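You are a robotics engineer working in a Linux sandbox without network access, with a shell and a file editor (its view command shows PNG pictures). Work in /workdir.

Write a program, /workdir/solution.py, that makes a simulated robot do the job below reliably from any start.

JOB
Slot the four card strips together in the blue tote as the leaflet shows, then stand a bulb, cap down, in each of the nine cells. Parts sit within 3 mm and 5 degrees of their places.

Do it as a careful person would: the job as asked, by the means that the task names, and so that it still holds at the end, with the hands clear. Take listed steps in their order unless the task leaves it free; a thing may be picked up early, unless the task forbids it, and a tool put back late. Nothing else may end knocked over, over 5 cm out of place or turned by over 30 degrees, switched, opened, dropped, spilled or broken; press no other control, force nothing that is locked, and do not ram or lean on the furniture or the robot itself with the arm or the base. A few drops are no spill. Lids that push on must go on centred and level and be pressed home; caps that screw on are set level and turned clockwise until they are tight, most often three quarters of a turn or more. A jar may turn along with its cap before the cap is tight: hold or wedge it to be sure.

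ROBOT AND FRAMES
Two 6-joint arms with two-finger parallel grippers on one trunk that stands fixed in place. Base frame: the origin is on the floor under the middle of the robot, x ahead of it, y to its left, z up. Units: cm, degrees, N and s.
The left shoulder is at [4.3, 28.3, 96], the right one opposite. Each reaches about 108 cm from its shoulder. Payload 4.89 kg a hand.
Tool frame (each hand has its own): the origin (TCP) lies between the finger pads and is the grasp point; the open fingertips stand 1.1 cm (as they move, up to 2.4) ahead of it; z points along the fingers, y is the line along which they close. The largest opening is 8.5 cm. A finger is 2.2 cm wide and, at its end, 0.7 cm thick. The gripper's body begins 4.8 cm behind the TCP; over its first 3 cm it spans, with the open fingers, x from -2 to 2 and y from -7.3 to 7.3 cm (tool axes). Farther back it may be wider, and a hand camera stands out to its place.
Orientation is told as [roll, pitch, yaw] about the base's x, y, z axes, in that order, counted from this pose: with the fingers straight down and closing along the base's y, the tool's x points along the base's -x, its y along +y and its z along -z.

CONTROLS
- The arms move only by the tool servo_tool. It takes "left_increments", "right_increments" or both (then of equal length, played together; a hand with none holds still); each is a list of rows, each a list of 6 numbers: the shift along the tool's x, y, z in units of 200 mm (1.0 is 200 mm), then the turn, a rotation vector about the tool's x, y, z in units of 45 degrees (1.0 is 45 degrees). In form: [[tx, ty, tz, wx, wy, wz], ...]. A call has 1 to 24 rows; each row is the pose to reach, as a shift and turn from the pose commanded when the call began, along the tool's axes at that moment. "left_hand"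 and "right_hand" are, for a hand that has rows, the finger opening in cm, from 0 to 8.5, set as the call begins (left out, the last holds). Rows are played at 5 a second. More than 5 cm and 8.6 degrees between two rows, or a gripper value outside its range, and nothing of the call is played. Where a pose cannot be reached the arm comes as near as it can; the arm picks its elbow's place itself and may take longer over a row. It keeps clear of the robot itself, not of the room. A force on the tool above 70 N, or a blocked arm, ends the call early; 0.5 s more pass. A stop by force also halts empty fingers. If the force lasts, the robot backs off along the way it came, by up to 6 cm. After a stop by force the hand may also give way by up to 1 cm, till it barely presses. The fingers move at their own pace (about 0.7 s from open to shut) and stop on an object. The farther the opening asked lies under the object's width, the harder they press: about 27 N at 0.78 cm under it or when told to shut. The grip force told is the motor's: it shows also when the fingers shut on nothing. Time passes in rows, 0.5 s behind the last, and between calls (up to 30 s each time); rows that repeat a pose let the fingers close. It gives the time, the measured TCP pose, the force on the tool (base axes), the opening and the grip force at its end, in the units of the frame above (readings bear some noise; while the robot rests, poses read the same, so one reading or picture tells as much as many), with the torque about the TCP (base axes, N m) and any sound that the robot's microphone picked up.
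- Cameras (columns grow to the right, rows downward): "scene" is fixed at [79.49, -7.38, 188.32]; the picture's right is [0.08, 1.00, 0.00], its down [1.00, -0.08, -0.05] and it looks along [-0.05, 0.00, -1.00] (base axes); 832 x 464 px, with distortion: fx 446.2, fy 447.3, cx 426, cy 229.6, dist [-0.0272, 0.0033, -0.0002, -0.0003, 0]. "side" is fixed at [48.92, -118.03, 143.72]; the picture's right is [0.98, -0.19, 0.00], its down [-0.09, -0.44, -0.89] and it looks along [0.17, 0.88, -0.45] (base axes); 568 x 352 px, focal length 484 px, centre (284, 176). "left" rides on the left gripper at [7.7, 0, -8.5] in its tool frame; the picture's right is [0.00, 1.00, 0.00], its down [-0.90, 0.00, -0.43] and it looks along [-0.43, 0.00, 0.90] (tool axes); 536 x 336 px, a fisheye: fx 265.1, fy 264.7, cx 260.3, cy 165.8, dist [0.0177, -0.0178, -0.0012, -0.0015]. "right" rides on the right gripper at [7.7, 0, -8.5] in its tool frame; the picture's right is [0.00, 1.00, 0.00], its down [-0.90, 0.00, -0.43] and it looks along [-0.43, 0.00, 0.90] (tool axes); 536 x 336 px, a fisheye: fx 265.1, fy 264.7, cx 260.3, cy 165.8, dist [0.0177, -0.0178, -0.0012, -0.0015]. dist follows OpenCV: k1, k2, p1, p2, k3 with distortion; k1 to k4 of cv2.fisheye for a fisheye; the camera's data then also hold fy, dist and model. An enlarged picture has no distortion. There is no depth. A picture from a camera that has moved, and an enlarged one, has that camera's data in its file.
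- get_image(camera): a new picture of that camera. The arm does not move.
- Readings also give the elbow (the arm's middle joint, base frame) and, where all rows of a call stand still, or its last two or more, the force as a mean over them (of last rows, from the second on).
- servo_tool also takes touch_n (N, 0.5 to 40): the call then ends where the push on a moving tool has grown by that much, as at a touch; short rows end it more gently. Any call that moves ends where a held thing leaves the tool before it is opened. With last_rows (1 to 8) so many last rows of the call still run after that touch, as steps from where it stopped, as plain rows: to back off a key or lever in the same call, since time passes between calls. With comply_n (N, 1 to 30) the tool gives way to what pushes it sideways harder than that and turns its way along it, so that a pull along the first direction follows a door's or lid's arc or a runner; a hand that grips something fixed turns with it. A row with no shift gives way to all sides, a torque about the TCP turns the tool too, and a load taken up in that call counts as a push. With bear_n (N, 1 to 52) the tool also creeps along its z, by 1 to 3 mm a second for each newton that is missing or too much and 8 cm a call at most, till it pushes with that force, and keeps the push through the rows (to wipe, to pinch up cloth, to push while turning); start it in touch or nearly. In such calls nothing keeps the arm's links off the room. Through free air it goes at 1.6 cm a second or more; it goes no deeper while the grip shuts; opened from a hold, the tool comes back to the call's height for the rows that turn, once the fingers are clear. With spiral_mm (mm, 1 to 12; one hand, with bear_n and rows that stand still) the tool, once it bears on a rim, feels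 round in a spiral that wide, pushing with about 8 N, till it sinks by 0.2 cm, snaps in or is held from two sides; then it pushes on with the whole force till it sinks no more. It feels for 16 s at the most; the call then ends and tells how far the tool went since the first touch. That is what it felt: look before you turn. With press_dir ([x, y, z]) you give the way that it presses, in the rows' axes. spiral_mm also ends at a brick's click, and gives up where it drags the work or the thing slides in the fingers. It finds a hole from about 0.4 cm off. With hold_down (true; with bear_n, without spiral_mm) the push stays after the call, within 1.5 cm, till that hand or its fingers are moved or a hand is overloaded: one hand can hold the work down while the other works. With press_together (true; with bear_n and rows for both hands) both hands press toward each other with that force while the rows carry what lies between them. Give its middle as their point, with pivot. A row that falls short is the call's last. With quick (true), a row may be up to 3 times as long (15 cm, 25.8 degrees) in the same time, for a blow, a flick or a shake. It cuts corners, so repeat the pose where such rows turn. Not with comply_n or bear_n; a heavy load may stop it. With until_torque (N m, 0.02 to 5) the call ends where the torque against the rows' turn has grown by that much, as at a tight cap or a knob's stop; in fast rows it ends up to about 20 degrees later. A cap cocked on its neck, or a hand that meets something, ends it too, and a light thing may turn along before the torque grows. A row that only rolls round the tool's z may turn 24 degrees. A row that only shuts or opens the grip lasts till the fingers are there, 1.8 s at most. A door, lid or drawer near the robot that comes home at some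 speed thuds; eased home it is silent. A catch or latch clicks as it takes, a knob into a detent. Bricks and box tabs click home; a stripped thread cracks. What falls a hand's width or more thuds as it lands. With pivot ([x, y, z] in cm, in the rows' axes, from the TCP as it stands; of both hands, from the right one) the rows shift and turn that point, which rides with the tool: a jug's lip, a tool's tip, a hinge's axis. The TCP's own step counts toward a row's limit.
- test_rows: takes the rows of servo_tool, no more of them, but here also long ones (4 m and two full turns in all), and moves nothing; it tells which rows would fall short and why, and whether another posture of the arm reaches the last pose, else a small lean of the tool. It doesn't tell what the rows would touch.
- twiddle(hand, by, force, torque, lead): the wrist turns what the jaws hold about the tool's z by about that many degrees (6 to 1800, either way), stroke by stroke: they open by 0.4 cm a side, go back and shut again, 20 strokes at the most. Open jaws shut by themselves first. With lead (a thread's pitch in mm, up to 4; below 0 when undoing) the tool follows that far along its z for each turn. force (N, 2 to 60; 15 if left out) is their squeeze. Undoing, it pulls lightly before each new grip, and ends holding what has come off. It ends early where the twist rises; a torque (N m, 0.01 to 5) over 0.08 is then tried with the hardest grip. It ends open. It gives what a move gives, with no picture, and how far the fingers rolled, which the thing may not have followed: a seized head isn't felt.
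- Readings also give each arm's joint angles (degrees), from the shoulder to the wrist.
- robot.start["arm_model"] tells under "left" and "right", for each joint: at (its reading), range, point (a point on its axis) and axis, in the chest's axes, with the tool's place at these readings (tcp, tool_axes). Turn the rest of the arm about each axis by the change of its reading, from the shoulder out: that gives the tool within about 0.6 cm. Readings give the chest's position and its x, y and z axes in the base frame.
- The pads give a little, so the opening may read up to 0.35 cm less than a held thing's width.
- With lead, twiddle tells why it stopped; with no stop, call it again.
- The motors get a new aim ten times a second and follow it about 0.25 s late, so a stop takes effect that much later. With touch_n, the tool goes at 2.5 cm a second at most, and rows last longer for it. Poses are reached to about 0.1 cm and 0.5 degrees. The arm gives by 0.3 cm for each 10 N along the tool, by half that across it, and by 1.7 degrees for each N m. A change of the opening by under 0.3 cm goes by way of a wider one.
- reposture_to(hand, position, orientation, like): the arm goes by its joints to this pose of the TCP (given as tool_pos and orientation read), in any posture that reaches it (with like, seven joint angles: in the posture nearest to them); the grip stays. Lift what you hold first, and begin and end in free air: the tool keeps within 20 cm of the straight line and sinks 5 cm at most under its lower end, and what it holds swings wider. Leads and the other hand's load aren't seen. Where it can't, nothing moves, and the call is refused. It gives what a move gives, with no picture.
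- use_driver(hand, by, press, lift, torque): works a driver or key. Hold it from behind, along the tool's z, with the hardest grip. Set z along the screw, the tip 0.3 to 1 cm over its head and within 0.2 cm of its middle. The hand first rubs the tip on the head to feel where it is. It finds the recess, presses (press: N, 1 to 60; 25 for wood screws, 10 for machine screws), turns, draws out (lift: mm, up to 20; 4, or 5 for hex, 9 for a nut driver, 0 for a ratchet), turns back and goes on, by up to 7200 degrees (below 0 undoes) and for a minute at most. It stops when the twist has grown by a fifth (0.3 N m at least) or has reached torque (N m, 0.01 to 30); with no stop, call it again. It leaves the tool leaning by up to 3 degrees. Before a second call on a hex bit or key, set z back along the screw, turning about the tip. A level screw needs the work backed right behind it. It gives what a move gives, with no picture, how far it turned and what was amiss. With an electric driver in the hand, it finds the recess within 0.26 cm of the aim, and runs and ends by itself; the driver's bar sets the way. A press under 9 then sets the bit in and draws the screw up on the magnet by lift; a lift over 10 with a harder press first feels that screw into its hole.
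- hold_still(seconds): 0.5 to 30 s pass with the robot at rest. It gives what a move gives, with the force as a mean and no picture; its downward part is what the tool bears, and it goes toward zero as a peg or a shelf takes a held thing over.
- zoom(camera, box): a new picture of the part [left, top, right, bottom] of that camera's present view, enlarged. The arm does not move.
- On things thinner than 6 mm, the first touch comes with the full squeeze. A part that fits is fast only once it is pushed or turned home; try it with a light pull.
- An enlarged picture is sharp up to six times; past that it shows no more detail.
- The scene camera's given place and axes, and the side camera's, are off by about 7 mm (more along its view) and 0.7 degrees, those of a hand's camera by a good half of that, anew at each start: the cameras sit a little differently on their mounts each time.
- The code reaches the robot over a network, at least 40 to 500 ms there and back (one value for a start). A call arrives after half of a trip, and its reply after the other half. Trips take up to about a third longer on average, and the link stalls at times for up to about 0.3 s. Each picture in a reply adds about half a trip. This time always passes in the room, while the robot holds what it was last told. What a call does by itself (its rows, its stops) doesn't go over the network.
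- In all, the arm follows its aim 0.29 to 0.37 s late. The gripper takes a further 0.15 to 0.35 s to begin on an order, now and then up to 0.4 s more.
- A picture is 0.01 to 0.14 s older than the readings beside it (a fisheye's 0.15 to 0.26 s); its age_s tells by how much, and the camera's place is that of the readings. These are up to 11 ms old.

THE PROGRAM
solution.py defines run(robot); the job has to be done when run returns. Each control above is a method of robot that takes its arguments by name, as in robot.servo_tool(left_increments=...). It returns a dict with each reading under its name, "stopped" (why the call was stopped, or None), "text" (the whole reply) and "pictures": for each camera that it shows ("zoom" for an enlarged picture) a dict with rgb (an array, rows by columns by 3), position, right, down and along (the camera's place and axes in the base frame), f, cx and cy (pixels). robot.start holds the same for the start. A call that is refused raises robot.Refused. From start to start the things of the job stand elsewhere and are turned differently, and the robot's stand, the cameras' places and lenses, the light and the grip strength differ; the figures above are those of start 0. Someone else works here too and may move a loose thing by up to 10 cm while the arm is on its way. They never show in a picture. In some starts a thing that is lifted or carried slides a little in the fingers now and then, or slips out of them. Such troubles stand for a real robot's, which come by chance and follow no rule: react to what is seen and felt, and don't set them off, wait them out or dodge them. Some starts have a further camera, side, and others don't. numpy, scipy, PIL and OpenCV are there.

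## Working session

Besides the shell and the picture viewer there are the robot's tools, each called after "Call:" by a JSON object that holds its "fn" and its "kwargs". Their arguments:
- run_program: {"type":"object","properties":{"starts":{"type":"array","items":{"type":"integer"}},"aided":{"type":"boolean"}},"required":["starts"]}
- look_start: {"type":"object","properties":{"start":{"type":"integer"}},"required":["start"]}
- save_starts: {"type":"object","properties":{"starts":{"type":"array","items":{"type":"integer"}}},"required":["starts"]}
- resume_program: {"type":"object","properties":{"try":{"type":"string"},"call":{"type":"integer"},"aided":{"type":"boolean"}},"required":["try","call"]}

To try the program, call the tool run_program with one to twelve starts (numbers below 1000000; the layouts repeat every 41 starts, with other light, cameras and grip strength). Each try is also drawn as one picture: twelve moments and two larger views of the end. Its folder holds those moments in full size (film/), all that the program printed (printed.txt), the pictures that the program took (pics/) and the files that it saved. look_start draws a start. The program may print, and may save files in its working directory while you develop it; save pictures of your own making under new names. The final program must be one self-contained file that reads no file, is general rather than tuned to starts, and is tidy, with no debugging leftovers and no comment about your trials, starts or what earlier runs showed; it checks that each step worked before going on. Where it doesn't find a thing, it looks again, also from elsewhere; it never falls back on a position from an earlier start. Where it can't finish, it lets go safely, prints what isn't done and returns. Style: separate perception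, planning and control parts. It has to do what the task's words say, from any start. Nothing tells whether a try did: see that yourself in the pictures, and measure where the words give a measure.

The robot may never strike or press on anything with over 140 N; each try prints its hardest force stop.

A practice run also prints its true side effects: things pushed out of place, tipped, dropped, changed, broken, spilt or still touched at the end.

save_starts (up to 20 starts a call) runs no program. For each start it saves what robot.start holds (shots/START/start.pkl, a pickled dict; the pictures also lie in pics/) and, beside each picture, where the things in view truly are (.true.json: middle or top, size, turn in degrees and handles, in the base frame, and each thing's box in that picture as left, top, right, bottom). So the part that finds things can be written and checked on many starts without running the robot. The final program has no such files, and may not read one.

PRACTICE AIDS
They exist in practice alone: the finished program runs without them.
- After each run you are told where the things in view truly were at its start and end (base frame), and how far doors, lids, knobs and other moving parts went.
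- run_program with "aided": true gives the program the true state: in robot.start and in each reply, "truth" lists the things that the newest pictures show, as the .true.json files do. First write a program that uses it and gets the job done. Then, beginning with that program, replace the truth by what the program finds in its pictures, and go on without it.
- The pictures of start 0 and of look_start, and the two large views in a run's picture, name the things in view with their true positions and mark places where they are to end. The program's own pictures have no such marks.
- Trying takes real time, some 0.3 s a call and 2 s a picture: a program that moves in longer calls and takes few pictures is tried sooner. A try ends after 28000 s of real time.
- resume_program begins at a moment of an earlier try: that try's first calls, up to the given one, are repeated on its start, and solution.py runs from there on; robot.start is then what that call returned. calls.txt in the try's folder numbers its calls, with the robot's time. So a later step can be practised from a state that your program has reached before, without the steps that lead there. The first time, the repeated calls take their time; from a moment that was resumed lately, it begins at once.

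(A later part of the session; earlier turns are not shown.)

```bash
cd /workdir; cat src/d_finding.py
```

```text
# ======================================================================================
# Perception: finding things
# ======================================================================================

WORKSPACE = np.array([[44, -68], [122, 68]])


def table_grid(step, z, low=WORKSPACE[0], high=WORKSPACE[1]):
    xs, ys = np.meshgrid(np.arange(low[0], high[0], step), np.arange(low[1], high[1], step))
    return np.c_[xs.ravel(), ys.ravel(), np.full(xs.size, z)]


def match(thing, poses, views):
    """How well the thing's pattern of colours meets the views in each of the poses; 1 at best."""
    score = np.zeros(len(poses))
    for points, measure, weight in thing.pattern():
        found = np.hstack([view.likeness(measure, apply(poses, points)) for view in views])
        seen = np.sum(~np.isnan(found), axis=1)
        unseen = np.maximum(0.6 * len(points) - seen, 0)
        score += weight * (np.nansum(found, axis=1) + 0.5 * unseen) / (seen + unseen)
    return score


def best_apart(poses, scores, count, distance, turned=180.0):
    """The indices of the best poses that differ from each other."""
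    chosen, left = [], np.argsort(-scores)
    while len(left) and len(chosen) < count:
        chosen.append(left[0])
        one, rest = poses[left[0]], poses[left]
        alike = np.minimum(*(np.abs(rest[:, :3, k] @ one[:3, k]) for k in (0, 1))) > np.cos(np.radians(turned))
        left = left[(gap(rest, one) > distance) | ~alike]
    return chosen


def climb(score, pose, spread, rounds=6, tries=60):
    """Improve a pose by trying ever smaller steps at random."""
    chance = np.random.default_rng(0)
    for scale in 0.7 ** np.arange(rounds):
        poses = pose @ twist(np.vstack([np.zeros(6), chance.normal(size=(tries, 6)) * spread * scale]))
        scores = score(poses)
        pose = poses[np.argmax(scores)]
    return pose, scores.max()


def flat(distance, degrees):
    """The spread of a thing that stands flat on the table."""
    return np.array([distance, distance, 0, 0, 0, degrees])


def find_standing(thing, views, yaws):
    """Search the table for a thing. Returns it in its likeliest pose, or None."""
    points, measure, _ = thing.pattern()[0]
    spots = table_grid(2.0, TABLE)
    probes = spots[:, None] + points[::3] * [0.5, 0.5, 1]
    promise = sum(np.nan_to_num(view.likeness(measure, probes)).mean(1) for view in views)
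    spots = spots[promise >= 0.4 * promise.max()]
    poses = (shift(spots)[:, None] @ turn(Z, np.array(yaws))).reshape(-1, 4, 4)
    best = best_apart(poses, match(thing, poses, views), 4, 6.0, 25.0)
    pose, score = max((climb(lambda tried: match(thing, tried, views), poses[k], flat(1.2, 6)) for k in best),
                      key=lambda found: found[1])
    return thing.at(pose) if score > 0.42 else None


def find_tote(views):
    """The tote is nearly square, so its outline has to tell which side is the longer one."""
    rough = find_standing(Tote(None), views, range(-45, 45, 10))
    if rough is None:
        return None
    totes = [rough.at(rough.pose @ turn(Z, yaw)) for yaw in (0, 90)]
    supports = [fit(tote, views, flat(2, 5), (2, 1, 0.5, 0.5)) for tote in totes]
    return totes[np.argmax(supports)]


def calibrate(tote, views, scene, mounts):
    """Fit the tote and the cameras' mounts together. Returns whether all pictures agree."""
    for mount in mounts.values():
        mount[:] = 0
    hands = [mounts[hand] for hand in HANDS]
    fit(tote, views, flat(3, 3), (2.5, 1.5, 1, 0.5), mounts=hands, mount_spread=[0.3] * 6)
    fit(tote, views, flat(1, 1), (0.4, 0.25, 0.15, 0.1), mounts=hands, mount_spread=[0.4] * 6)
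    seeming, _ = climb(lambda poses: match(tote, poses, [scene]), tote.pose, flat(1.5, 0.5))
    best, most = np.zeros(6), 0.0
    for guess in np.vstack([np.zeros(3), circle(6)]):
        scene.mount[:] = [*(place(tote.pose - seeming) + guess) @ scene.given[:3, :3], 0, 0, 0]
        support = fit(tote, [scene], flat(0, 0), (1, 0.5, 0.3, 0.2),
                      mounts=[scene.mount], mount_spread=[0.7, 0.7, 1.2, 0.7, 0.7, 0.7])
        if support > most + 0.02:
            best, most = scene.mount.copy(), support
    scene.mount[:] = best
    return len(views) > 3 and all(fit(tote, [view], flat(0, 0), (0.15,)) > 0.6 for view in views)


def find_holder(views):
    """The holder, with its outline fitted; or None."""
    rough = find_standing(Holder(None), views, range(-90, 90, 15))
    if rough is None:
        return None
    holders = [rough.at(rough.pose @ shift(0.8 * offset)) for offset in np.vstack([np.zeros(3), circle(4)])]
    return max(holders, key=lambda holder: fit(holder, views, flat(1, 4), (1.0, 0.6, 0.4, 0.2)))


def find_table(view):
    """Places all over the table's top, and those among them that lie well within its edges."""
    grid = table_grid(2.0, TABLE)
    green = grid[view.likeness(is_green, grid) > 0.9]
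    if len(green) < 3:
        return green, green
    hull = cv2.convexHull(green[:, :2].astype(np.float32))
    depths = np.array([cv2.pointPolygonTest(hull, (x, y), True) for x, y, _ in grid])
    return grid[depths >= 0], grid[depths > 9]


# ---- strips

def seen_colours(points, views, blockers, measure=None):
    """The colours, or a measure of them, at points: one row a view, nan where a point is not in sight."""
    rows = []
    for view in views:
        hidden = ~view.shows(points) | (view.blockers + blockers).hide(points, place(view.pose))
        values = view.likeness(measure, points)[:, None] if measure else view.colours(points)
        rows.append(np.where(hidden[:, None], np.nan, values))
    return np.array(rows)


def known_mean(values):
    return np.nanmean(values) if np.any(~np.isnan(values)) else 0.0


def colour_share(strip, views, blockers):
    """How much of what shows of a strip has the colour of its kind. Views that face it count most."""
    points = apply(strip.pose, strip.pattern()[0][0])
    shares = seen_colours(points, views, blockers, strip.measure)[..., 0]
    facing = np.abs([unit(place(view.pose) - points) @ strip.pose[:3, 1] for view in views]) ** 2 + 0.002
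    return np.nansum(shares * facing) / max(facing[~np.isnan(shares)].sum(), 1e-6)


def slot_contrast(strip, views, blockers):
    """How much the colour in the slots differs from that of the card on both sides of them."""
    slots = np.array([[x, 0, strip.slot_side * z] for x in (-strip.slot, strip.slot) for z in (0.7, 1.3, 1.9, 2.5)])
    left, slot, right = (seen_colours(apply(strip.pose, slots + aside * X), views, blockers)
                         for aside in (-0.8, 0, 0.8))
    return known_mean(np.linalg.norm(slot - (left + right) / 2, axis=-1) - np.linalg.norm(left - right, axis=-1) / 2)


def right_way_up(strip, views, blockers):
    """The strip, turned over if its slots show on the other side."""
    over = strip.at(strip.pose @ turn(X, 180))
    return over if slot_contrast(over, views, blockers) > slot_contrast(strip, views, blockers) + 0.02 else strip


def settle_strip(strip, views, blockers, spread):
    """Fit a strip from several starts along its length. Returns the best, and how sure it is."""
    tries = [strip.at(strip.pose @ shift(along * X)) for along in (0, -1.3, 1.3)]
    supports = [fit(tried, views, spread, (1.0, 0.6, 0.3, 0.2), blockers) for tried in tries]
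    best = right_way_up(tries[np.argmax(supports)], views, blockers)
    support = fit(best, views, spread, (0.5, 0.3, 0.2, 0.12), blockers)
    return best, support * min(colour_share(best, views, blockers) / 0.6, 1)


def align_holder(holder, views):
    """The holder, shifted so that its slots lie under the strips' bright top edges. The strips hide its own ends."""
    tops = np.array([[x, y, Strip.HEIGHT / 2] for y in (0, -0.5, 0.5) for x in np.r_[-10:-5.5, 6:10.5]])
    poses = holder.pose @ shift(np.outer(np.arange(-2.4, 2.45, 0.05), Y))
    points = np.array([apply(holder.at(pose).slots(), tops) for pose in poses])
    reds = np.array([view.colours(points)[..., 0] * view.shows(points) for view in views])
    reds = reds.reshape(len(views), len(poses), 4, 3, -1)
    ridges = np.maximum(reds[..., 0, :] - reds[..., 1:, :].max(-2), 0).mean((0, 2, 3))
    return holder.at(poses[np.argmax(ridges)]) if ridges.max() > 2.5 * np.median(ridges) + 0.003 else holder


def find_racked_strips(views, world):
    """The missing strips that stand in the holder."""
    missing, found = world.missing_strips(), []
    slots = [slot for slot in world.holder.slots() if all(gap(slot, strip.pose) > 2 for strip in world.strips)]
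    for slot in slots if missing else ():
        blockers = sum((Strip('white', other).solids() for other in slots if other is not slot), world.solids())
        tries = [settle_strip(Strip(colour, slot), views, blockers, [1, 1, 0.1, 1, 0.2, 3]) for colour in missing]
        found.append(max(tries, key=lambda one: one[1]))
    found.sort(key=lambda one: -one[1])
    return [strip for colour, count in missing.items()
            for strip in [strip for strip, sureness in found if strip.colour == colour and sureness > 0.6][:count]]


def stray_patches(colour, view, world):
    """Places where a picture shows a strip's colour that no known thing accounts for."""
    measure, grid = Strip(colour, None, stray=True).measure, world.table + 2 * Z
    probes = grid[:, None] + np.vstack([circle(6) * 2, circle(8) * 4])
    scores = np.nan_to_num(view.muted(measure, world.lookalikes(colour), world.table).likeness(measure, probes)).mean(1)
    return [grid[k] for k in best_apart(shift(grid), scores, 3, 18.0) if scores[k] > 0.3]


def strip_match(strip, poses, views):
    """Like `match`, but each view counts by how much of the strip's face it sees."""
    weights = np.array([np.abs(np.sum(poses[:, :3, 1] * unit(place(view.pose) - place(poses)), -1))
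                        * view.shows(place(poses)) for view in views])
    return np.sum(weights * [match(strip, poses, [view]) for view in views], axis=0) / (weights.sum(0) + 0.4)


def laid_flat(strip, views, blockers):
    """A strip that very nearly lies flat on the table does so exactly."""
    if apply(strip.pose, strip.grid(3.0))[:, 2].max() < TABLE + 0.7:
        face = strip.pose[:3, 1] * np.sign(strip.pose[2, 1])
        level = turn(unit(np.cross(face, Z)), angle(face, Z)) @ strip.pose
        strip.pose = frame(level[:3, :3], [*place(strip.pose)[:2], TABLE + Strip.THICK / 2])
        fit(strip, views, [0.3, 0, 0.3, 0, 1, 0], (0.3, 0.15), blockers)
    return strip


def has_own_room(strip, world):
    """Whether a strip stays outside of the things that are known already."""
    points = apply(strip.pose, strip.grid(0.5))
    return (np.mean(world.things().distance(points) < 0) < 0.2
            and np.mean(world.contents(bulbs=False).distance(points) < 0) < 0.05)


def find_stray_strip(colour, middle, views, world):
    """A strip that lies or leans in any way near a place, and how sure it is."""
    strip, fixed = Strip(colour, None, stray=True), world.solids()
    masked = [view.muted(strip.measure, world.lookalikes(colour), world.table) for view in views]
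    centres = np.vstack([table_grid(1.5, TABLE + z, middle[:2] - 16, middle[:2] + 16) for z in np.arange(0.2, 10, 1.4)])
    probes = centres[:, None] + np.vstack([np.zeros(3), np.eye(3), -np.eye(3)]) * 1.5
    promise = np.mean([np.nan_to_num(view.likeness(strip.measure, probes), nan=0.3).mean(1) for view in masked], axis=0)
    turns = np.array([turn(Z, yaw) @ turn(Y, pitch) @ turn(X, roll) for yaw in range(0, 180, 10)
                      for pitch in (-14, 0, 14) for roll in (-60, -30, 0, 30, 60, 90)])
    poses = (shift(centres[np.argsort(-promise)[:450]])[:, None] @ turns).reshape(-1, 4, 4)
    corners = np.array(list(itertools.product((-1, 1), (0,), (-1, 1)))) * strip.half
    poses = poses[apply(poses, corners)[..., 2].min(1) > TABLE - 1.5]

    def score(tried):
        depth = np.maximum(-fixed.distance(apply(tried, strip.balls()[::4, :3]), 0.5), 0).max(1)
        return strip_match(strip, tried, masked) - 0.15 * depth

    scores = np.concatenate([strip_match(strip, part, masked) for part in np.array_split(poses, 12)])
    rough = [climb(score, poses[k], [1.5, 0.8, 0.8, 12, 4, 4], 10, 100)
             for k in best_apart(poses, scores, 12, 2.5, 20.0)]
    poses, scores = (np.array(column) for column in zip(*rough))
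    found = [settle_strip(strip.at(poses[k]), views, fixed, [1.5, 1, 1, 10, 4, 4])
             for k in best_apart(poses, scores, 5, 1.0, 8.0)]
    return max(((laid_flat(one, views, fixed), sureness) for one, sureness in found
                if strip_match(strip, one.pose[None], masked)[0] > 0.1 and has_own_room(one, world)),
               key=lambda one: one[1], default=(None, 0.0))


def is_home(strip, views, blockers):
    """Whether a strip is seen in this very pose."""
    seen = strip.at(strip.pose)
    support = fit(seen, views, [0.1, 0.1, 1, 0.5, 3, 0.3], (1.0, 0.5, 0.25, 0.12), blockers)
    rise = np.abs(apply(inverse(strip.pose) @ seen.pose, np.outer([-1, 1], X) * strip.half[0])[:, 2]).max()
    return support > 0.52 and rise < 0.45


# ---- bulbs

def roundness(view, centres, count):
    """How well a pale ball of a globe's size stands out at each centre, from 0 to 1; nan if unseen."""
    facing = pointing(centres - place(view.pose), centres)
    core, inner, outer = (view.likeness(paleness, apply(facing, circle(count) * Bulb.RADIUS * share))
                          for share in (0.4, 0.78, 1.22))
    inner = np.minimum(core, inner)
    return np.mean(np.clip((inner - outer) / (inner + 0.05) / 0.35, 0, 1) * np.clip(inner / 0.1 - 2.2, 0, 1), axis=1)


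def search_globes(views, low, high, blockers):
    """The centres of globes between two corners of the table, the surest first."""
    centres = np.vstack([table_grid(0.45, TABLE + z, low, high) for z in (2.45, 3.2, 4.2, 5.3, 6.37, 6.97)])
    pale = np.array([view.likeness(paleness, centres) for view in views])
    centres = centres[np.sum(pale > 0.28, axis=0) >= np.maximum(0.5 * np.sum(~np.isnan(pale), axis=0), 1)]
    centres = centres[blockers.distance(centres, 2.0) > 1.2]
    if len(centres):
        centres = centres[np.any([roundness(view, centres, 4) > 0.65 for view in views], axis=0)]
    if not len(centres):
        return []
    scores = np.array([np.where((view.blockers + blockers).hide(centres, place(view.pose), 0.7), np.nan,
                                roundness(view, centres, 16)) for view in views])
    counts = np.sum(~np.isnan(scores), axis=0) + 0.5
    found, free = [], np.ones(len(centres), bool)
    while True:
        totals = free * (np.nansum(scores, axis=0) + 0.15) / counts
        best = np.argmax(totals)
        if totals[best] < 0.62:
            return found
        found.append(centres[best])
        free &= np.linalg.norm(centres - centres[best], axis=1) > 4.2
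        for view, row in zip(views, scores):
            eye = place(view.pose)
            if row[best] > 0.4:
                row[np.linalg.norm(np.cross(centres - eye, unit(centres[best] - eye)), axis=1) < 1.5] *= 0.3


def likely_leans(centre, views, others):
    """The likeliest poses of a bulb with its globe here: the stem shows, and the cap rests on something low."""
    leans, azimuths = (grid.ravel() for grid in np.meshgrid(np.arange(0, 181, 4.0), np.arange(0, 360, 6.0)))
    axes = (turn(Z, azimuths) @ turn(Y, leans))[:, :3, 2]
    stem = Bulb(None).balls()[1:]
    gaps = (others.distance(centre + stem[:, 2:3] * axes[:, None], 4.0) - stem[:, 3]).min(1)
    doubts = 3 * np.abs(gaps) + leans / 80
    likely = np.argsort(doubts)[:900]
    axes, scores = axes[likely], -doubts[likely] * len(views)
    depths, across = (grid.reshape(-1, 1) for grid in np.meshgrid(np.arange(1.5, 5.3, 0.75), (-0.9, 0, 0.9)))
    for view in views:
        eye = place(view.pose)
        normal = np.cross(axes, unit(centre - eye))
        points = centre - depths * axes[:, None] + across * unit(normal)[:, None]
        hidden = (view.blockers + others).hide(points.reshape(-1, 3), eye, 0, 0.8).reshape(points.shape[:-1])
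        beside = np.linalg.norm(np.cross(unit(points - eye), centre - eye), axis=-1) > Bulb.RADIUS + 0.25
        votes = np.nan_to_num(view.likeness(is_white, points) - 0.4) * beside * ~hidden
        scores += votes.sum(1) * np.linalg.norm(normal, axis=1)
    return pointing(axes[best_apart(shift(axes), scores, 6, np.radians(9))], centre)


def showing(views, point):
    """The views that have a point in sight."""
    return [view for view in views if view.shows(point) and not view.blockers.hide(point[None], place(view.pose))[0]]


def upright_bulb(centre, world):
    """The bulb, if a globe at this place stands on its cap in a socket or freely; else None."""
    for tray in filter(None, (world.tote, world.carrier)):
        for cell in tray.CELLS:
            seat = place(tray.seat(cell))
            if np.linalg.norm((centre - seat)[:2]) < 0.6 and abs(centre[2] - seat[2]) < 0.4:
                return Bulb(pointing(centre - seat + Z * Bulb.FOOT, [*centre[:2], seat[2]]))
    floor = TABLE + (Carrier.FLOOR if world.carrier and world.carrier.covers(centre) else 0)
    props = sum((thing.solids() for thing in (world.tote, world.holder, *world.strips) if thing), Solids())
    if abs(centre[2] - floor - Bulb.FOOT) < 0.65 and props.distance(centre[None])[0] > Bulb.RADIUS + 0.15:
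        return Bulb(shift([*centre[:2], floor + Bulb.FOOT]))
    return None


def find_bulbs(views, world, low=WORKSPACE[0], high=WORKSPACE[1]):
    """The bulbs between two corners of the table, loose or in the tote."""
    fixed = world.solids(bulbs=False)
    globes = [Globe(shift(centre)) for centre in search_globes(views, low, high, world.leaflet_solids())]
    bulbs = []
    for globe in globes:
        rivals = Solids(balls=[[*place(other.pose), Bulb.RADIUS] for other in globes if other is not globe])
        others = fixed + rivals
        seen = showing(views, place(globe.pose))
        support = fit(globe, seen, [1, 1, 1, 0, 0, 0], (0.8, 0.4, 0.2, 0.15), others)
        if support < 0.5 or fixed.distance(place(globe.pose)[None])[0] < Bulb.RADIUS - 1.0:
            continue
        bulb = upright_bulb(place(globe.pose), world)
        if bulb is None:
            pale = rivals + world.lookalikes('white', bulbs=False)
            masked = [view.muted(is_white, pale, world.table) for view in seen]
            tries = [Bulb(pose) for pose in likely_leans(place(globe.pose), masked, others)]
            supports = [fit(tried, seen, [0.1, 0.1, 0.1, 1, 5, 0], (0.5, 0.3, 0.15), others) for tried in tries]
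            bulb = tries[np.argmax(supports - 0.015 * np.arange(len(tries)))]
        sights = np.array([place(view.pose) - place(bulb.pose) for view in seen])
        bulb.sure = bulb.lean() < 5 and angle(sights[:, None], sights).max() > 14
        bulbs.append(bulb)
    return bulbs


# ---- checks at work

def still_there(thing, views, blockers):
    """Whether a thing is where it is thought to be. If so, its pose is refined."""
    if isinstance(thing, Strip):
        seen = thing.at(thing.pose)
        support = fit(seen, views, [0.2, 0.2, 0.15, 0.5, 0.3, 1.0], (0.6, 0.3, 0.15, 0.1), blockers)
        good = support > (0.45 if colour_share(seen, views, blockers) > 0.3 else 0.7)
    elif isinstance(thing, Holder):
        seen = thing.at(thing.pose)
        good = fit(seen, views, flat(0.02, 0.1), (0.4, 0.2), blockers) > 0.5
    else:
        seen = Globe(shift(place(thing.pose)))
        good = fit(seen, views, [0.5, 0.5, 0.12, 0, 0, 0], (0.8, 0.4, 0.2, 0.1), blockers) > 0.55
        seen.pose = frame(thing.pose[:3, :3], place(seen.pose))
    if good and gap(seen.pose, thing.pose) < 0.8:
        thing.pose = seen.pose
        return True
    return False


def refit_held_bulb(bulb, views, blockers):
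    """Fit a held bulb. It is taken to have swung in the fingers only if that fits clearly better.

    How far it points toward a pad is fitted only if it is seen from two sides."""
    slid = max((bulb.at(shift(slide * Z) @ bulb.pose) for slide in (0, 0.7, -0.7)),
               key=lambda one: fit(one, views, [1, 0.1, 1, 0.3, 0.3, 0], (1.0, 0.6, 0.3, 0.15), blockers))
    tips, give = ((0, 12, -12), 9) if len(views) > 2 else ((0,), 1)
    best = slid.at(slid.pose)
    most = fit(best, views, [0.2, 0.1, 0.2, give, max(give, 3), 0], (0.15, 0.15, 0.1), blockers) + 0.03
    for swing, tip in itertools.product((5, -5, 12, -12, 22, -22, 35, -35, 50, -50, 70, -70), tips):
        tried = slid.at(slid.pose @ turn(Y, swing) @ turn(X, tip))
        support = fit(tried, views, [0.5, 0.1, 0.5, give, 9, 0], (0.6, 0.4, 0.25, 0.15, 0.1), blockers)
        if support > most + 0.02:
            best, most = tried, support
    return best, most


def refit_held_strip(strip, tool, views, blockers):
    """Fit a held strip, and judge the fit by the views that show its face."""
    closing = np.abs(tool[:3, 1] @ strip.pose[:3, :3])
    spread = np.r_[1.3 - 1.2 * closing, 2 + 7 * closing]
    if closing[1] > 0.9:
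        spread[[1, 3, 5]] = 0.05, 0.7, 0.5
    facing = [view for view in views if abs(unit(place(view.pose) - place(tool)) @ strip.pose[:3, 1]) > 0.25]
    slides = [(x, 0, z) for x, z in itertools.product(np.arange(-3.5, 3.6, 0.7), repeat=2)]
    pad = tool @ shift(Z)
    moves = (shift(slides)[:, None] @ turn(Y, np.arange(-80, 81, 4))).reshape(-1, 4, 4)
    poses = pad @ moves @ inverse(pad) @ strip.pose
    scores = strip_match(strip, poses, views) - 0.01 * gap(poses, strip.pose)
    likely = poses[best_apart(poses, scores, 5, 1.0, 6.0)]
    best, most = strip, 0.0
    for pose, farthest in [(strip.pose, 0.25), (strip.pose, 1.0)] + [(pose, 1.0) for pose in likely]:
        tried = strip.at(pose)
        fit(tried, views, spread, np.minimum((1.0, 0.6, 0.4, 0.25, 0.15, 0.1), farthest), blockers)
        support = fit(tried, facing, np.zeros(6), (0.12,), blockers)
        if support > most + 0.03:
            best, most = tried, support
    if strip.stray and facing:
        best = right_way_up(best, facing, blockers)
    return best, most


def refit_held(thing, tool, views, blockers):
    """Fit a held thing, which may have slid or swung between the pads. Returns it and its support."""
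    if isinstance(thing, Bulb):
        return refit_held_bulb(thing, views, blockers)
    return refit_held_strip(thing, tool, views, blockers)
```

```bash
cd /workdir; cat src/e_reach.py src/g_control.py
```

```text
# ======================================================================================
# Planning: where the arms reach, and the room that they need
# ======================================================================================

SIDE = {'left': 1, 'right': -1}
UPPER_ARM, FOREARM, ARM_OFFSET, WRIST_OFFSET, TOOL_LENGTH = 42.5, 39.2, 13.4, 10.0, 24.2
JOINT_LIMITS = np.array([[-150, -80, 8, -30, 20, -170], [55, 100, 158, 240, 160, 170]])
DOWN = np.diag([-1.0, 1.0, -1.0, 1.0])
CAMERA = frame(np.c_[Y, unit([-0.9, 0, -0.43]), unit([-0.43, 0, 0.9])], [7.7, 0, -8.5])
WIDE_OPEN = 8.5


def opposite(hand):
    return HANDS[1 - HANDS.index(hand)]


def shoulder(hand):
    return np.array([6.0, 42.0 * SIDE[hand], 96.0])


def bearings(radians):
    """The level direction at each bearing, and the one to the left of it."""
    out = np.stack([np.cos(radians), np.sin(radians), 0 * radians], -1)
    return out, np.cross(Z, out)


def joints(hand, poses):
    """The six joint angles for poses of the tool, and how much farther the arm could stretch."""
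    side, x, z = SIDE[hand], poses[..., :3, 0], poses[..., :3, 2]
    wrist = place(poses) - TOOL_LENGTH * z - shoulder(hand)
    aside = np.arcsin(np.clip(ARM_OFFSET / np.hypot(wrist[..., 0], wrist[..., 1]), -1, 1))
    bearing = np.arctan2(wrist[..., 1], wrist[..., 0]) + side * aside
    out, left = bearings(bearing)
    link = unit(np.cross(z, left))
    end = wrist - WRIST_OFFSET * link
    ahead, above = np.sum(end * out, -1), end[..., 2]
    length = np.hypot(ahead, above)
    elbow = np.arccos(np.clip((length ** 2 - UPPER_ARM ** 2 - FOREARM ** 2) / (2 * UPPER_ARM * FOREARM), -1, 1))
    lift = np.arctan2(ahead, above) - np.arctan2(FOREARM * np.sin(elbow), UPPER_ARM + FOREARM * np.cos(elbow))
    nod = lift + elbow - np.arctan2(-link[..., 2], np.sum(link * out, -1))
    swing = np.pi / 2 + side * np.arcsin(np.clip(np.sum(z * left, -1), -1, 1))
    roll = side * np.arctan2(np.sum(np.cross(z, link) * x, -1), -np.sum(link * x, -1))
    angles = np.degrees(np.stack([-side * bearing, lift, elbow, nod, swing, roll], -1))
    return angles, UPPER_ARM + FOREARM - length


def linkage(hand, angles):
    """The tool's pose at these joint angles, and balls that cover the arm."""
    side = SIDE[hand]
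    base, lift, bend, nod, swing, roll = np.moveaxis(np.radians(angles)[..., None], -2, 0)
    out, left = bearings(-side * base[..., 0])
    inward = -side * left
    elbow = shoulder(hand) + UPPER_ARM * (np.sin(lift) * out + np.cos(lift) * Z)
    end = elbow + FOREARM * (np.sin(lift + bend) * out + np.cos(lift + bend) * Z)
    link = np.cos(lift + bend - nod) * out - np.sin(lift + bend - nod) * Z
    corner = end + ARM_OFFSET * inward
    wrist = corner + WRIST_OFFSET * link
    z = np.sin(swing) * np.cross(left, link) + np.cos(swing) * inward
    x = np.sin(side * roll) * np.cross(z, link) - np.cos(roll) * link
    limbs = [(shoulder(hand) + 14 * inward, elbow + 14 * inward, 6.5, 5), (elbow, elbow + 7 * inward, 7.0, 2),
             (elbow, end, 4.8, 8), (end - 2 * inward, corner, 4.6, 4), (corner - 2 * link, wrist, 4.6, 3),
             (wrist - 2 * z, wrist + 4 * z, 4.6, 2)]
    balls = [np.concatenate([a + share * (b - a), 0 * roll + radius], -1)
             for a, b, radius, count in limbs for share in np.linspace(0, 1, count)]
    return frame(np.stack([x, np.cross(z, x), z], -1), wrist + TOOL_LENGTH * z), np.stack(balls, -2)


def reachable(hand, poses, spare=0.4):
    angles, slack = joints(hand, poses)
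    return (slack > spare) & np.all((angles > JOINT_LIMITS[0]) & (angles < JOINT_LIMITS[1]), axis=-1)


def fingertip(opening):
    """How far the fingertips stand ahead of the TCP."""
    return np.sqrt(5.7 ** 2 - (opening / 2 - 0.52) ** 2) - 3.25


def finger_balls(opening):
    """Balls in the tool's frame that cover the two fingers."""
    tip, pad = fingertip(opening), opening / 2
    finger = [(x, pad + 0.35, tip - 0.35, 0.35) for x in (-0.75, 0, 0.75)]
    for x in (-1, 1):
        finger += [(0.45 * x, pad + 0.65, tip - back, 0.65) for back in (1.3, 2.2, 3.1)]
        finger += [(0.75 * x, pad + 0.95, tip - back, 0.35) for back in (1.0, 1.7)]
    return np.vstack([finger, np.multiply(finger, [1, -1, 1, 1])])


def hand_balls(opening):
    """Balls in the tool's frame that cover the gripper and its camera."""
    tip, pad = fingertip(opening), opening / 2
    links = [(0, 5.3, tip - 9, 1.9), (0, 2, -7, 2.3)]
    for x in (-1, 1):
        links += [(x, pad + 1.2, tip - 4.4, 0.95), (x, pad + 2.7, tip - 4.9, 0.95),
                  (0.8 * x, pad / 2 + 4.2, tip - 6.8, 1.3)]
    body = [(0, 0, -11, 4.0), (0, 0, -15, 4.0), (0, 0, -19, 4.2), (-4.4, 0, -10.2, 2.6),
            (8.2, 0, -9.8, 2.4), (5.2, 0, -12, 2.2)]
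    return np.vstack([finger_balls(opening), links, np.multiply(links, [1, -1, 1, 1]), body])


def rider_balls(opening, load=None):
    """Balls in the tool's frame that cover the hand and its load."""
    cargo = [Solids(balls=load.balls()).moved(load.pose).balls] if load else []
    return np.vstack([hand_balls(opening)] + cargo)


def body_balls(hand, poses, riders):
    """The balls of the arm, and of what rides with the tool, for a pose or a stack of poses."""
    centres = apply(poses, riders[:, :3])
    radii = np.broadcast_to(riders[:, 3:], centres.shape[:-1] + (1,))
    return np.concatenate([linkage(hand, joints(hand, poses)[0])[1], np.concatenate([centres, radii], -1)], -2)


def least_gap(hand, poses, riders, solids):
    """The least gap between the solids and an arm with its riders.

    The arm's links count as thicker than they are, since a small turn of the tool swings them far."""
    balls = body_balls(hand, poses, riders)
    balls[..., :-len(riders), 3] += 2.5
    return (solids.distance(balls[..., :3], balls[..., 3] + 4.0) - balls[..., 3]).min(-1)


def room(hand, poses, riders, solids):
    """The least gap in each of the poses; -9 where the arm does not reach."""
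    gaps = np.full(poses.shape[:-2], -9.0)
    good = reachable(hand, poses)
    if good.any():
        gaps[good] = least_gap(hand, poses[good], riders, solids)
    return gaps


def effort(hand, start, poses):
    """Roughly how many seconds it takes to get from one pose to each of the others."""
    change = np.abs(joints(hand, poses)[0] - joints(hand, start)[0])
    return np.maximum(change.max(-1) / 40, gap(start, poses) / 20)


def straight(a, b):
    step = untwist(inverse(a) @ b)
    return between(a, b, int(max(np.linalg.norm(step[:3]) / 0.8, np.linalg.norm(step[3:]) / 1.6)) + 1)


def swept(hand, a, b, direct):
    """The way from a to b with the joints turning evenly, or with the TCP kept on a direct line."""
    first, last = joints(hand, a)[0], joints(hand, b)[0]
    steps = int(max(np.abs(last - first).sum() / 2, gap(a, b) / 0.8)) + 1
    shares = np.arange(1, steps + 1)[:, None] / steps
    path = linkage(hand, first + shares * (last - first))[0]
    return frame(path[:, :3, :3], place(a) + shares * (place(b) - place(a))) if direct else path


def backed(poses, distance):
    return poses @ shift(-distance * Z)


def drawn_back(hand, pose, distance):
    """The pose drawn back along the fingers by a distance, or as far as the arm reaches."""
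    poses = backed(pose, np.linspace(0, distance, 17)[:, None])
    return poses[np.argmin([*reachable(hand, poses[1:]), False])]


def lifted(poses, distance):
    return shift(distance * Z) @ poses


def raised(hand, pose, height):
    """The pose lifted to a height, and drawn toward the shoulder as far as the reach demands."""
    if place(pose)[2] >= height:
        return pose
    inward = unit((shoulder(hand) - place(pose)) * [1, 1, 0])
    poses = shift(np.outer(np.arange(0, 12, 0.5), inward) + (height - place(pose)[2]) * Z) @ pose
    return poses[np.argmax(reachable(hand, poses, 0.8))]


def plan_arch(hand, start, goal, riders, solids, margin=2.2):
    """The lowest clear way between two poses, or None. A long way passes above a standing bulb's height."""
    ends = np.stack([start, goal])
    end_room = least_gap(hand, ends, riders, solids)
    lowest = min(place(start)[2], place(goal)[2])
    for height in [lowest] + [h for h in (86, 88, 90, 91.5, 93, 95, 98, 102, 107, 114, 122) if h > lowest + 0.5]:
        a, b = raised(hand, start, height), raised(hand, goal, height)
        bottom = (apply(np.stack([a, b]), riders[:, :3])[..., 2] - riders[:, 3]).min()
        if bottom < TABLE + 10.3 and np.linalg.norm(place(a - b)[:2]) > 6:
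            continue
        for direct in (True, False):
            path = np.concatenate([straight(start, a), swept(hand, a, b, direct), straight(b, goal)])
            away = np.stack([gap(path, end) + angle(path[:, :3, 0], end[:3, 0]) / 6 for end in ends], -1)
            needed = np.minimum(margin, (end_room - 0.15 + 0.2 * np.maximum(away - 4, 0)).min(-1))
            jumps = np.abs(np.diff(joints(hand, path)[0], axis=0)).max()
            checked = (np.arange(len(path)) % 2 == 0) & (away[:, 0] > 1)
            if jumps < 30 and np.all(room(hand, path[checked], riders, solids) >= needed[checked]):
                return path
    return None


def plan_route(hand, start, goal, riders, solids):
    """A clear way between two poses, if need be a tighter one or one with a detour; or None."""
    for margin in (2.2, 1.0, 0.2):
        path = plan_arch(hand, start, goal, riders, solids, margin)
        if path is not None:
            return path
    vias = np.array([via for end in (start, goal) for via in (backed(end, 10), *shift(12 * circle(6)) @ end)])
    for via in vias[room(hand, vias, riders, solids) > 2.2]:
        first = plan_arch(hand, start, via, riders, solids, 1.0)
        second = None if first is None else plan_arch(hand, via, goal, riders, solids, 1.0)
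        if second is not None:
            return np.concatenate([first, second])
    return None


def tool_turns(leans, yaws=12):
    """Poses of a tool that points down or leans to some side, at each turn about its own axis."""
    axes = circle(12)
    tilts = np.concatenate([turn(axes, np.full(12, lean))[:12 if lean else 1] for lean in leans])
    return (tilts[:, None] @ turn(Z, np.arange(yaws) * 360 / yaws) @ DOWN).reshape(-1, 4, 4)


def viewpoints(target, distances, leans=(0, 15, 30, 45)):
    """Poses of the tool whose camera has the target a little above the middle of its picture."""
    sights = apply(CAMERA, np.outer(distances, unit([0, -0.12, 1])))
    return (shift(target) @ tool_turns(leans)[:, None] @ shift(-sights)).reshape(-1, 4, 4)


def parked(hand):
    """A pose beside the table that leaves the table in sight and within the other arm's reach."""
    return standing(36, 60 * SIDE[hand], 0, 104) @ DOWN


# ======================================================================================
# Control: the arms and the cameras
# ======================================================================================

class Setback(Exception):
    """A step went otherwise than planned."""


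class Arm:
    """One arm: its latest readings, and what it holds.

    Moves count from `aim`: the measured pose, or the one last told while the tool presses on something."""
    ROW_UNITS = np.array([20.0, 20.0, 20.0, 45.0, 45.0, 45.0])

    def __init__(self, robot, hand):
        self.robot, self.hand, self.partner = robot, hand, None
        self.load, self.pinch = None, None
        self.heard_fall = False
        self.read(robot.start)
        self.aim = self.pose
        self.opening = min(self.width, WIDE_OPEN)

    def read(self, reply):
        rotation = Rotation.from_euler('xyz', reply[self.hand + '_orientation'], degrees=True).as_matrix()
        self.pose = frame(rotation, reply[self.hand + '_tool_pos']) @ DOWN
        self.width = reply[self.hand + '_gripper_width']
        self.force = np.array(reply[self.hand + '_contact_force'])
        self.heard_fall |= 'thud' in reply.get('text', '')

    def carried(self):
        """The load in the base frame."""
        return self.load.at(self.pose @ self.load.pose)

    def holds(self):
        """Whether the fingers are as far apart as the thing that they pinch is wide."""
        return -min(0.55 * self.pinch.span, 0.55) < self.width - self.pinch.span < min(0.5 * self.pinch.span, 0.35)

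    def riders(self, with_load=True):
        return rider_balls(np.clip(max(self.opening, self.width), 0, WIDE_OPEN), self.load if with_load else None)

    def solids(self, with_load=True):
        return Solids(balls=body_balls(self.hand, self.pose, self.riders(with_load)))

    def play(self, poses, **options):
        """One call of the servo. Returns why it stopped early, or None."""
        rows = untwist(inverse(self.aim) @ poses) / self.ROW_UNITS
        try:
            reply = self.robot.servo_tool(**{self.hand + '_increments': rows.tolist()}, **options)
        except self.robot.Refused as refusal:
            raise Setback(f'a move was refused: {refusal}') from refusal
        self.read(reply)
        self.partner.read(reply)
        off_course = gap(self.pose, poses[-1]) > 1.5 + 0.01 * gap(self.aim, poses[-1])
        pressing = np.linalg.norm(self.force) > 3 and not (reply['stopped'] or off_course or 'bear_n' in options)
        self.aim = poses[-1] if pressing else self.pose
        for arm in (self, self.partner):
            if arm.load and (not arm.holds() or 'left the tool' in (reply['stopped'] or '')):
                arm.load = None
                raise Setback(f'the {arm.hand} hand lost what it held')
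        return reply['stopped'] or ('it fell short' if off_course else None)

    def follow(self, path, step=4.0, rest=0, touch=None):
        """Follow a dense path in rows of the given length. Returns whether it ended at a touch."""
        steps = untwist(inverse(np.concatenate([[self.aim], path[:-1]])) @ path)
        done = np.cumsum(np.maximum(np.linalg.norm(steps[:, :3], axis=1) / step,
                                    np.linalg.norm(steps[:, 3:], axis=1) / min(7.8, 5 * step)) + 1e-6)
        count = int(np.ceil(done[-1]))
        marks = np.arange(1, count + 1) * done[-1] / count
        index = np.searchsorted(done, marks - 1e-9)
        behind = (done[index] - marks) / np.diff(done, prepend=0)[index]
        rows = path[index] @ twist(untwist(inverse(twist(steps[index]))) * behind[:, None])
        chunks = np.array_split(rows, -(-count // 20))
        chunks[-1] = np.concatenate([chunks[-1], np.repeat(rows[-1:], rest, axis=0)])
        for chunk in chunks:
            stopped = self.play(chunk, **({'touch_n': touch} if touch else {}))
            if stopped and touch and 'force' in stopped:
                return True
            if stopped:
                raise Setback(f'the {self.hand} arm stopped: {stopped}')
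        return False

    def move(self, *goals, step=2.0, rest=0, touch=None):
        """Go through the poses in straight lines."""
        path = np.concatenate([straight(a, b) for a, b in zip((self.aim,) + goals, goals)])
        return self.follow(path, step, rest, touch)

    def draw_back(self, distance, step=2.0):
        self.move(drawn_back(self.hand, self.aim, distance), step=step, rest=2)

    def grip(self, opening):
        if abs(opening - self.opening) > 0.1:
            self.opening = opening
            self.play(self.aim[None], **{self.hand + '_hand': float(opening)})

    def seize(self, thing, pinch):
        """Shut the fingers on a thing, and take it as the load if they hold."""
        self.pinch = pinch
        self.grip(max(pinch.span - 1.0, 0.0))
        if not self.holds():
            self.grip(pinch.opening)
            raise Setback('the fingers did not get hold')
        self.load = held(thing, self.pose)

    def release(self, opening):
        self.load = None
        self.grip(opening)


class Rig:
    """Both arms and all cameras, moving among the things of a world."""

    def __init__(self, robot, world):
        self.robot, self.world = robot, world
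        self.arms = {hand: Arm(robot, hand) for hand in HANDS}
        self.mounts = {camera: np.zeros(6) for camera in HANDS + ('scene',)}
        self.chance = np.random.default_rng(0)
        for hand, arm in self.arms.items():
            arm.partner = self.arms[opposite(hand)]

    def aims(self):
        return {hand: arm.aim for hand, arm in self.arms.items()}

    def heard_fall(self):
        return any(arm.heard_fall for arm in self.arms.values())

    def loads(self):
        return sum((arm.carried().solids() for arm in self.arms.values() if arm.load), Solids())

    def view(self, picture, camera):
        view = View(picture, self.mounts[camera])
        view.blockers = sum((arm.solids(with_load=False) for arm in self.arms.values()), Solids())
        return view

    def look(self, camera):
        return self.view(self.robot.get_image(camera=camera)['pictures'][camera], camera)

    def obstacles(self, arm):
        other = arm.partner.solids()
        other.balls[:, 3] += 1.0
        return self.world.obstacles() + other

    def park(self, arm):
        """Take an empty hand off the table, if there is a clear way."""
        if arm.load is None and gap(arm.aim, parked(arm.hand)) > 2:
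            route = plan_route(arm.hand, arm.aim, parked(arm.hand), arm.riders(), self.obstacles(arm))
            if route is not None:
                arm.follow(route, 4.8)

    def make_way(self, arm, poses):
        """Park the other arm if this one would come near it."""
        if room(arm.hand, poses, arm.riders(), arm.partner.solids()).min() < 3.0:
            self.park(arm.partner)

    def travel(self, arm, goal):
        """Go to a pose by the lowest clear way."""
        lowest = plan_arch(arm.hand, arm.aim, goal, arm.riders(), self.world.obstacles())
        self.make_way(arm, goal[None] if lowest is None else lowest)
        route = plan_route(arm.hand, arm.aim, goal, arm.riders(), self.obstacles(arm))
        if route is None:
            raise Setback(f'no clear way for the {arm.hand} arm')
        arm.follow(route, 3.0 if arm.load else 4.5, rest=3)

    def look_from(self, arm, poses, merits, keep_out=Solids()):
        """Take a picture from the pose with the most merit that the arm gets to readily."""
        if room(arm.hand, arm.aim, hand_balls(WIDE_OPEN), self.obstacles(arm)) > 1.0:
            arm.grip(WIDE_OPEN)
        merits = merits - 0.1 * effort(arm.hand, arm.aim, poses)
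        merits[room(arm.hand, poses, arm.riders(), self.obstacles(arm) + keep_out) < 2.5] = -np.inf
        for k in np.argsort(-merits)[:min(np.isfinite(merits).sum(), 12)]:
            if is_near(poses[k], arm.aim, 0.5, 1):
                return self.look(arm.hand)
            route = plan_arch(arm.hand, arm.aim, poses[k], arm.riders(), self.obstacles(arm))
            if route is not None:
                arm.follow(route, 4.5, rest=3)
                return self.look(arm.hand)
        return None

    def look_around(self, arm, target, distance, count, steep=50):
        """Pictures of a place from several sides, with the camera turned differently in each."""
        self.park(arm.partner)
        poses = viewpoints(target, [distance])
        eyes = poses @ CAMERA
        sights = unit(place(eyes) - target)
        base = 0.3 * self.chance.random(len(poses)) - np.maximum(angle(sights, Z) - (90 - steep), 0) / 10
        views = []
        for _ in range(count):
            news = [np.minimum(angle(eyes[:, :3, 0], view.pose[:3, 0]) / 80, 1)
                    + np.minimum(angle(sights, place(view.pose) - target) / 45, 1) for view in views]
            view = self.look_from(arm, poses, base + np.min(news, axis=0) if views else base)
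            views += [view] if view else []
        return views

    def look_along(self, line, worker, target, coming, anew=False):
        """A picture of a hand's work from the other hand, as nearly along a line as can be; or None.

        The other hand keeps out of the way of the poses that are coming. To look anew, it changes its place."""
        arm = worker.partner
        poses = np.concatenate([[arm.aim], viewpoints(target, [22, 28, 35])])
        eyes = poses @ CAMERA
        sights = target - place(eyes)
        aside = 90 - np.abs(90 - angle(sights, line))
        merits = (-np.maximum(aside, 35) / 15 - np.linalg.norm(sights, axis=1) / 12
                  - np.maximum(angle(sights, eyes[:, :3, 2]) - 22, 0) / 4
                  - 4 * (worker.solids(with_load=False) + self.world.solids()).hide(place(eyes), target, 1.0))
        merits[0] += 0.6
        merits -= 3 * anew * (angle(sights, sights[0]) < 30)
        keep_out = Solids(balls=body_balls(worker.hand, coming, worker.riders()).reshape(-1, 4) + [0, 0, 0, 1.0])
        view = self.look_from(arm, poses, merits, keep_out)
        if view is None:
            self.park(arm)
            view = self.look_from(arm, poses, merits, keep_out)
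        return view

    def watch(self, worker, target, coming, anew=False):
        """Pictures of a hand's work: its own, and one from the side of its pads."""
        side = self.look_along(worker.aim[:3, 1], worker, target, coming, anew)
        return [self.look(worker.hand), side or self.look('scene')]
```

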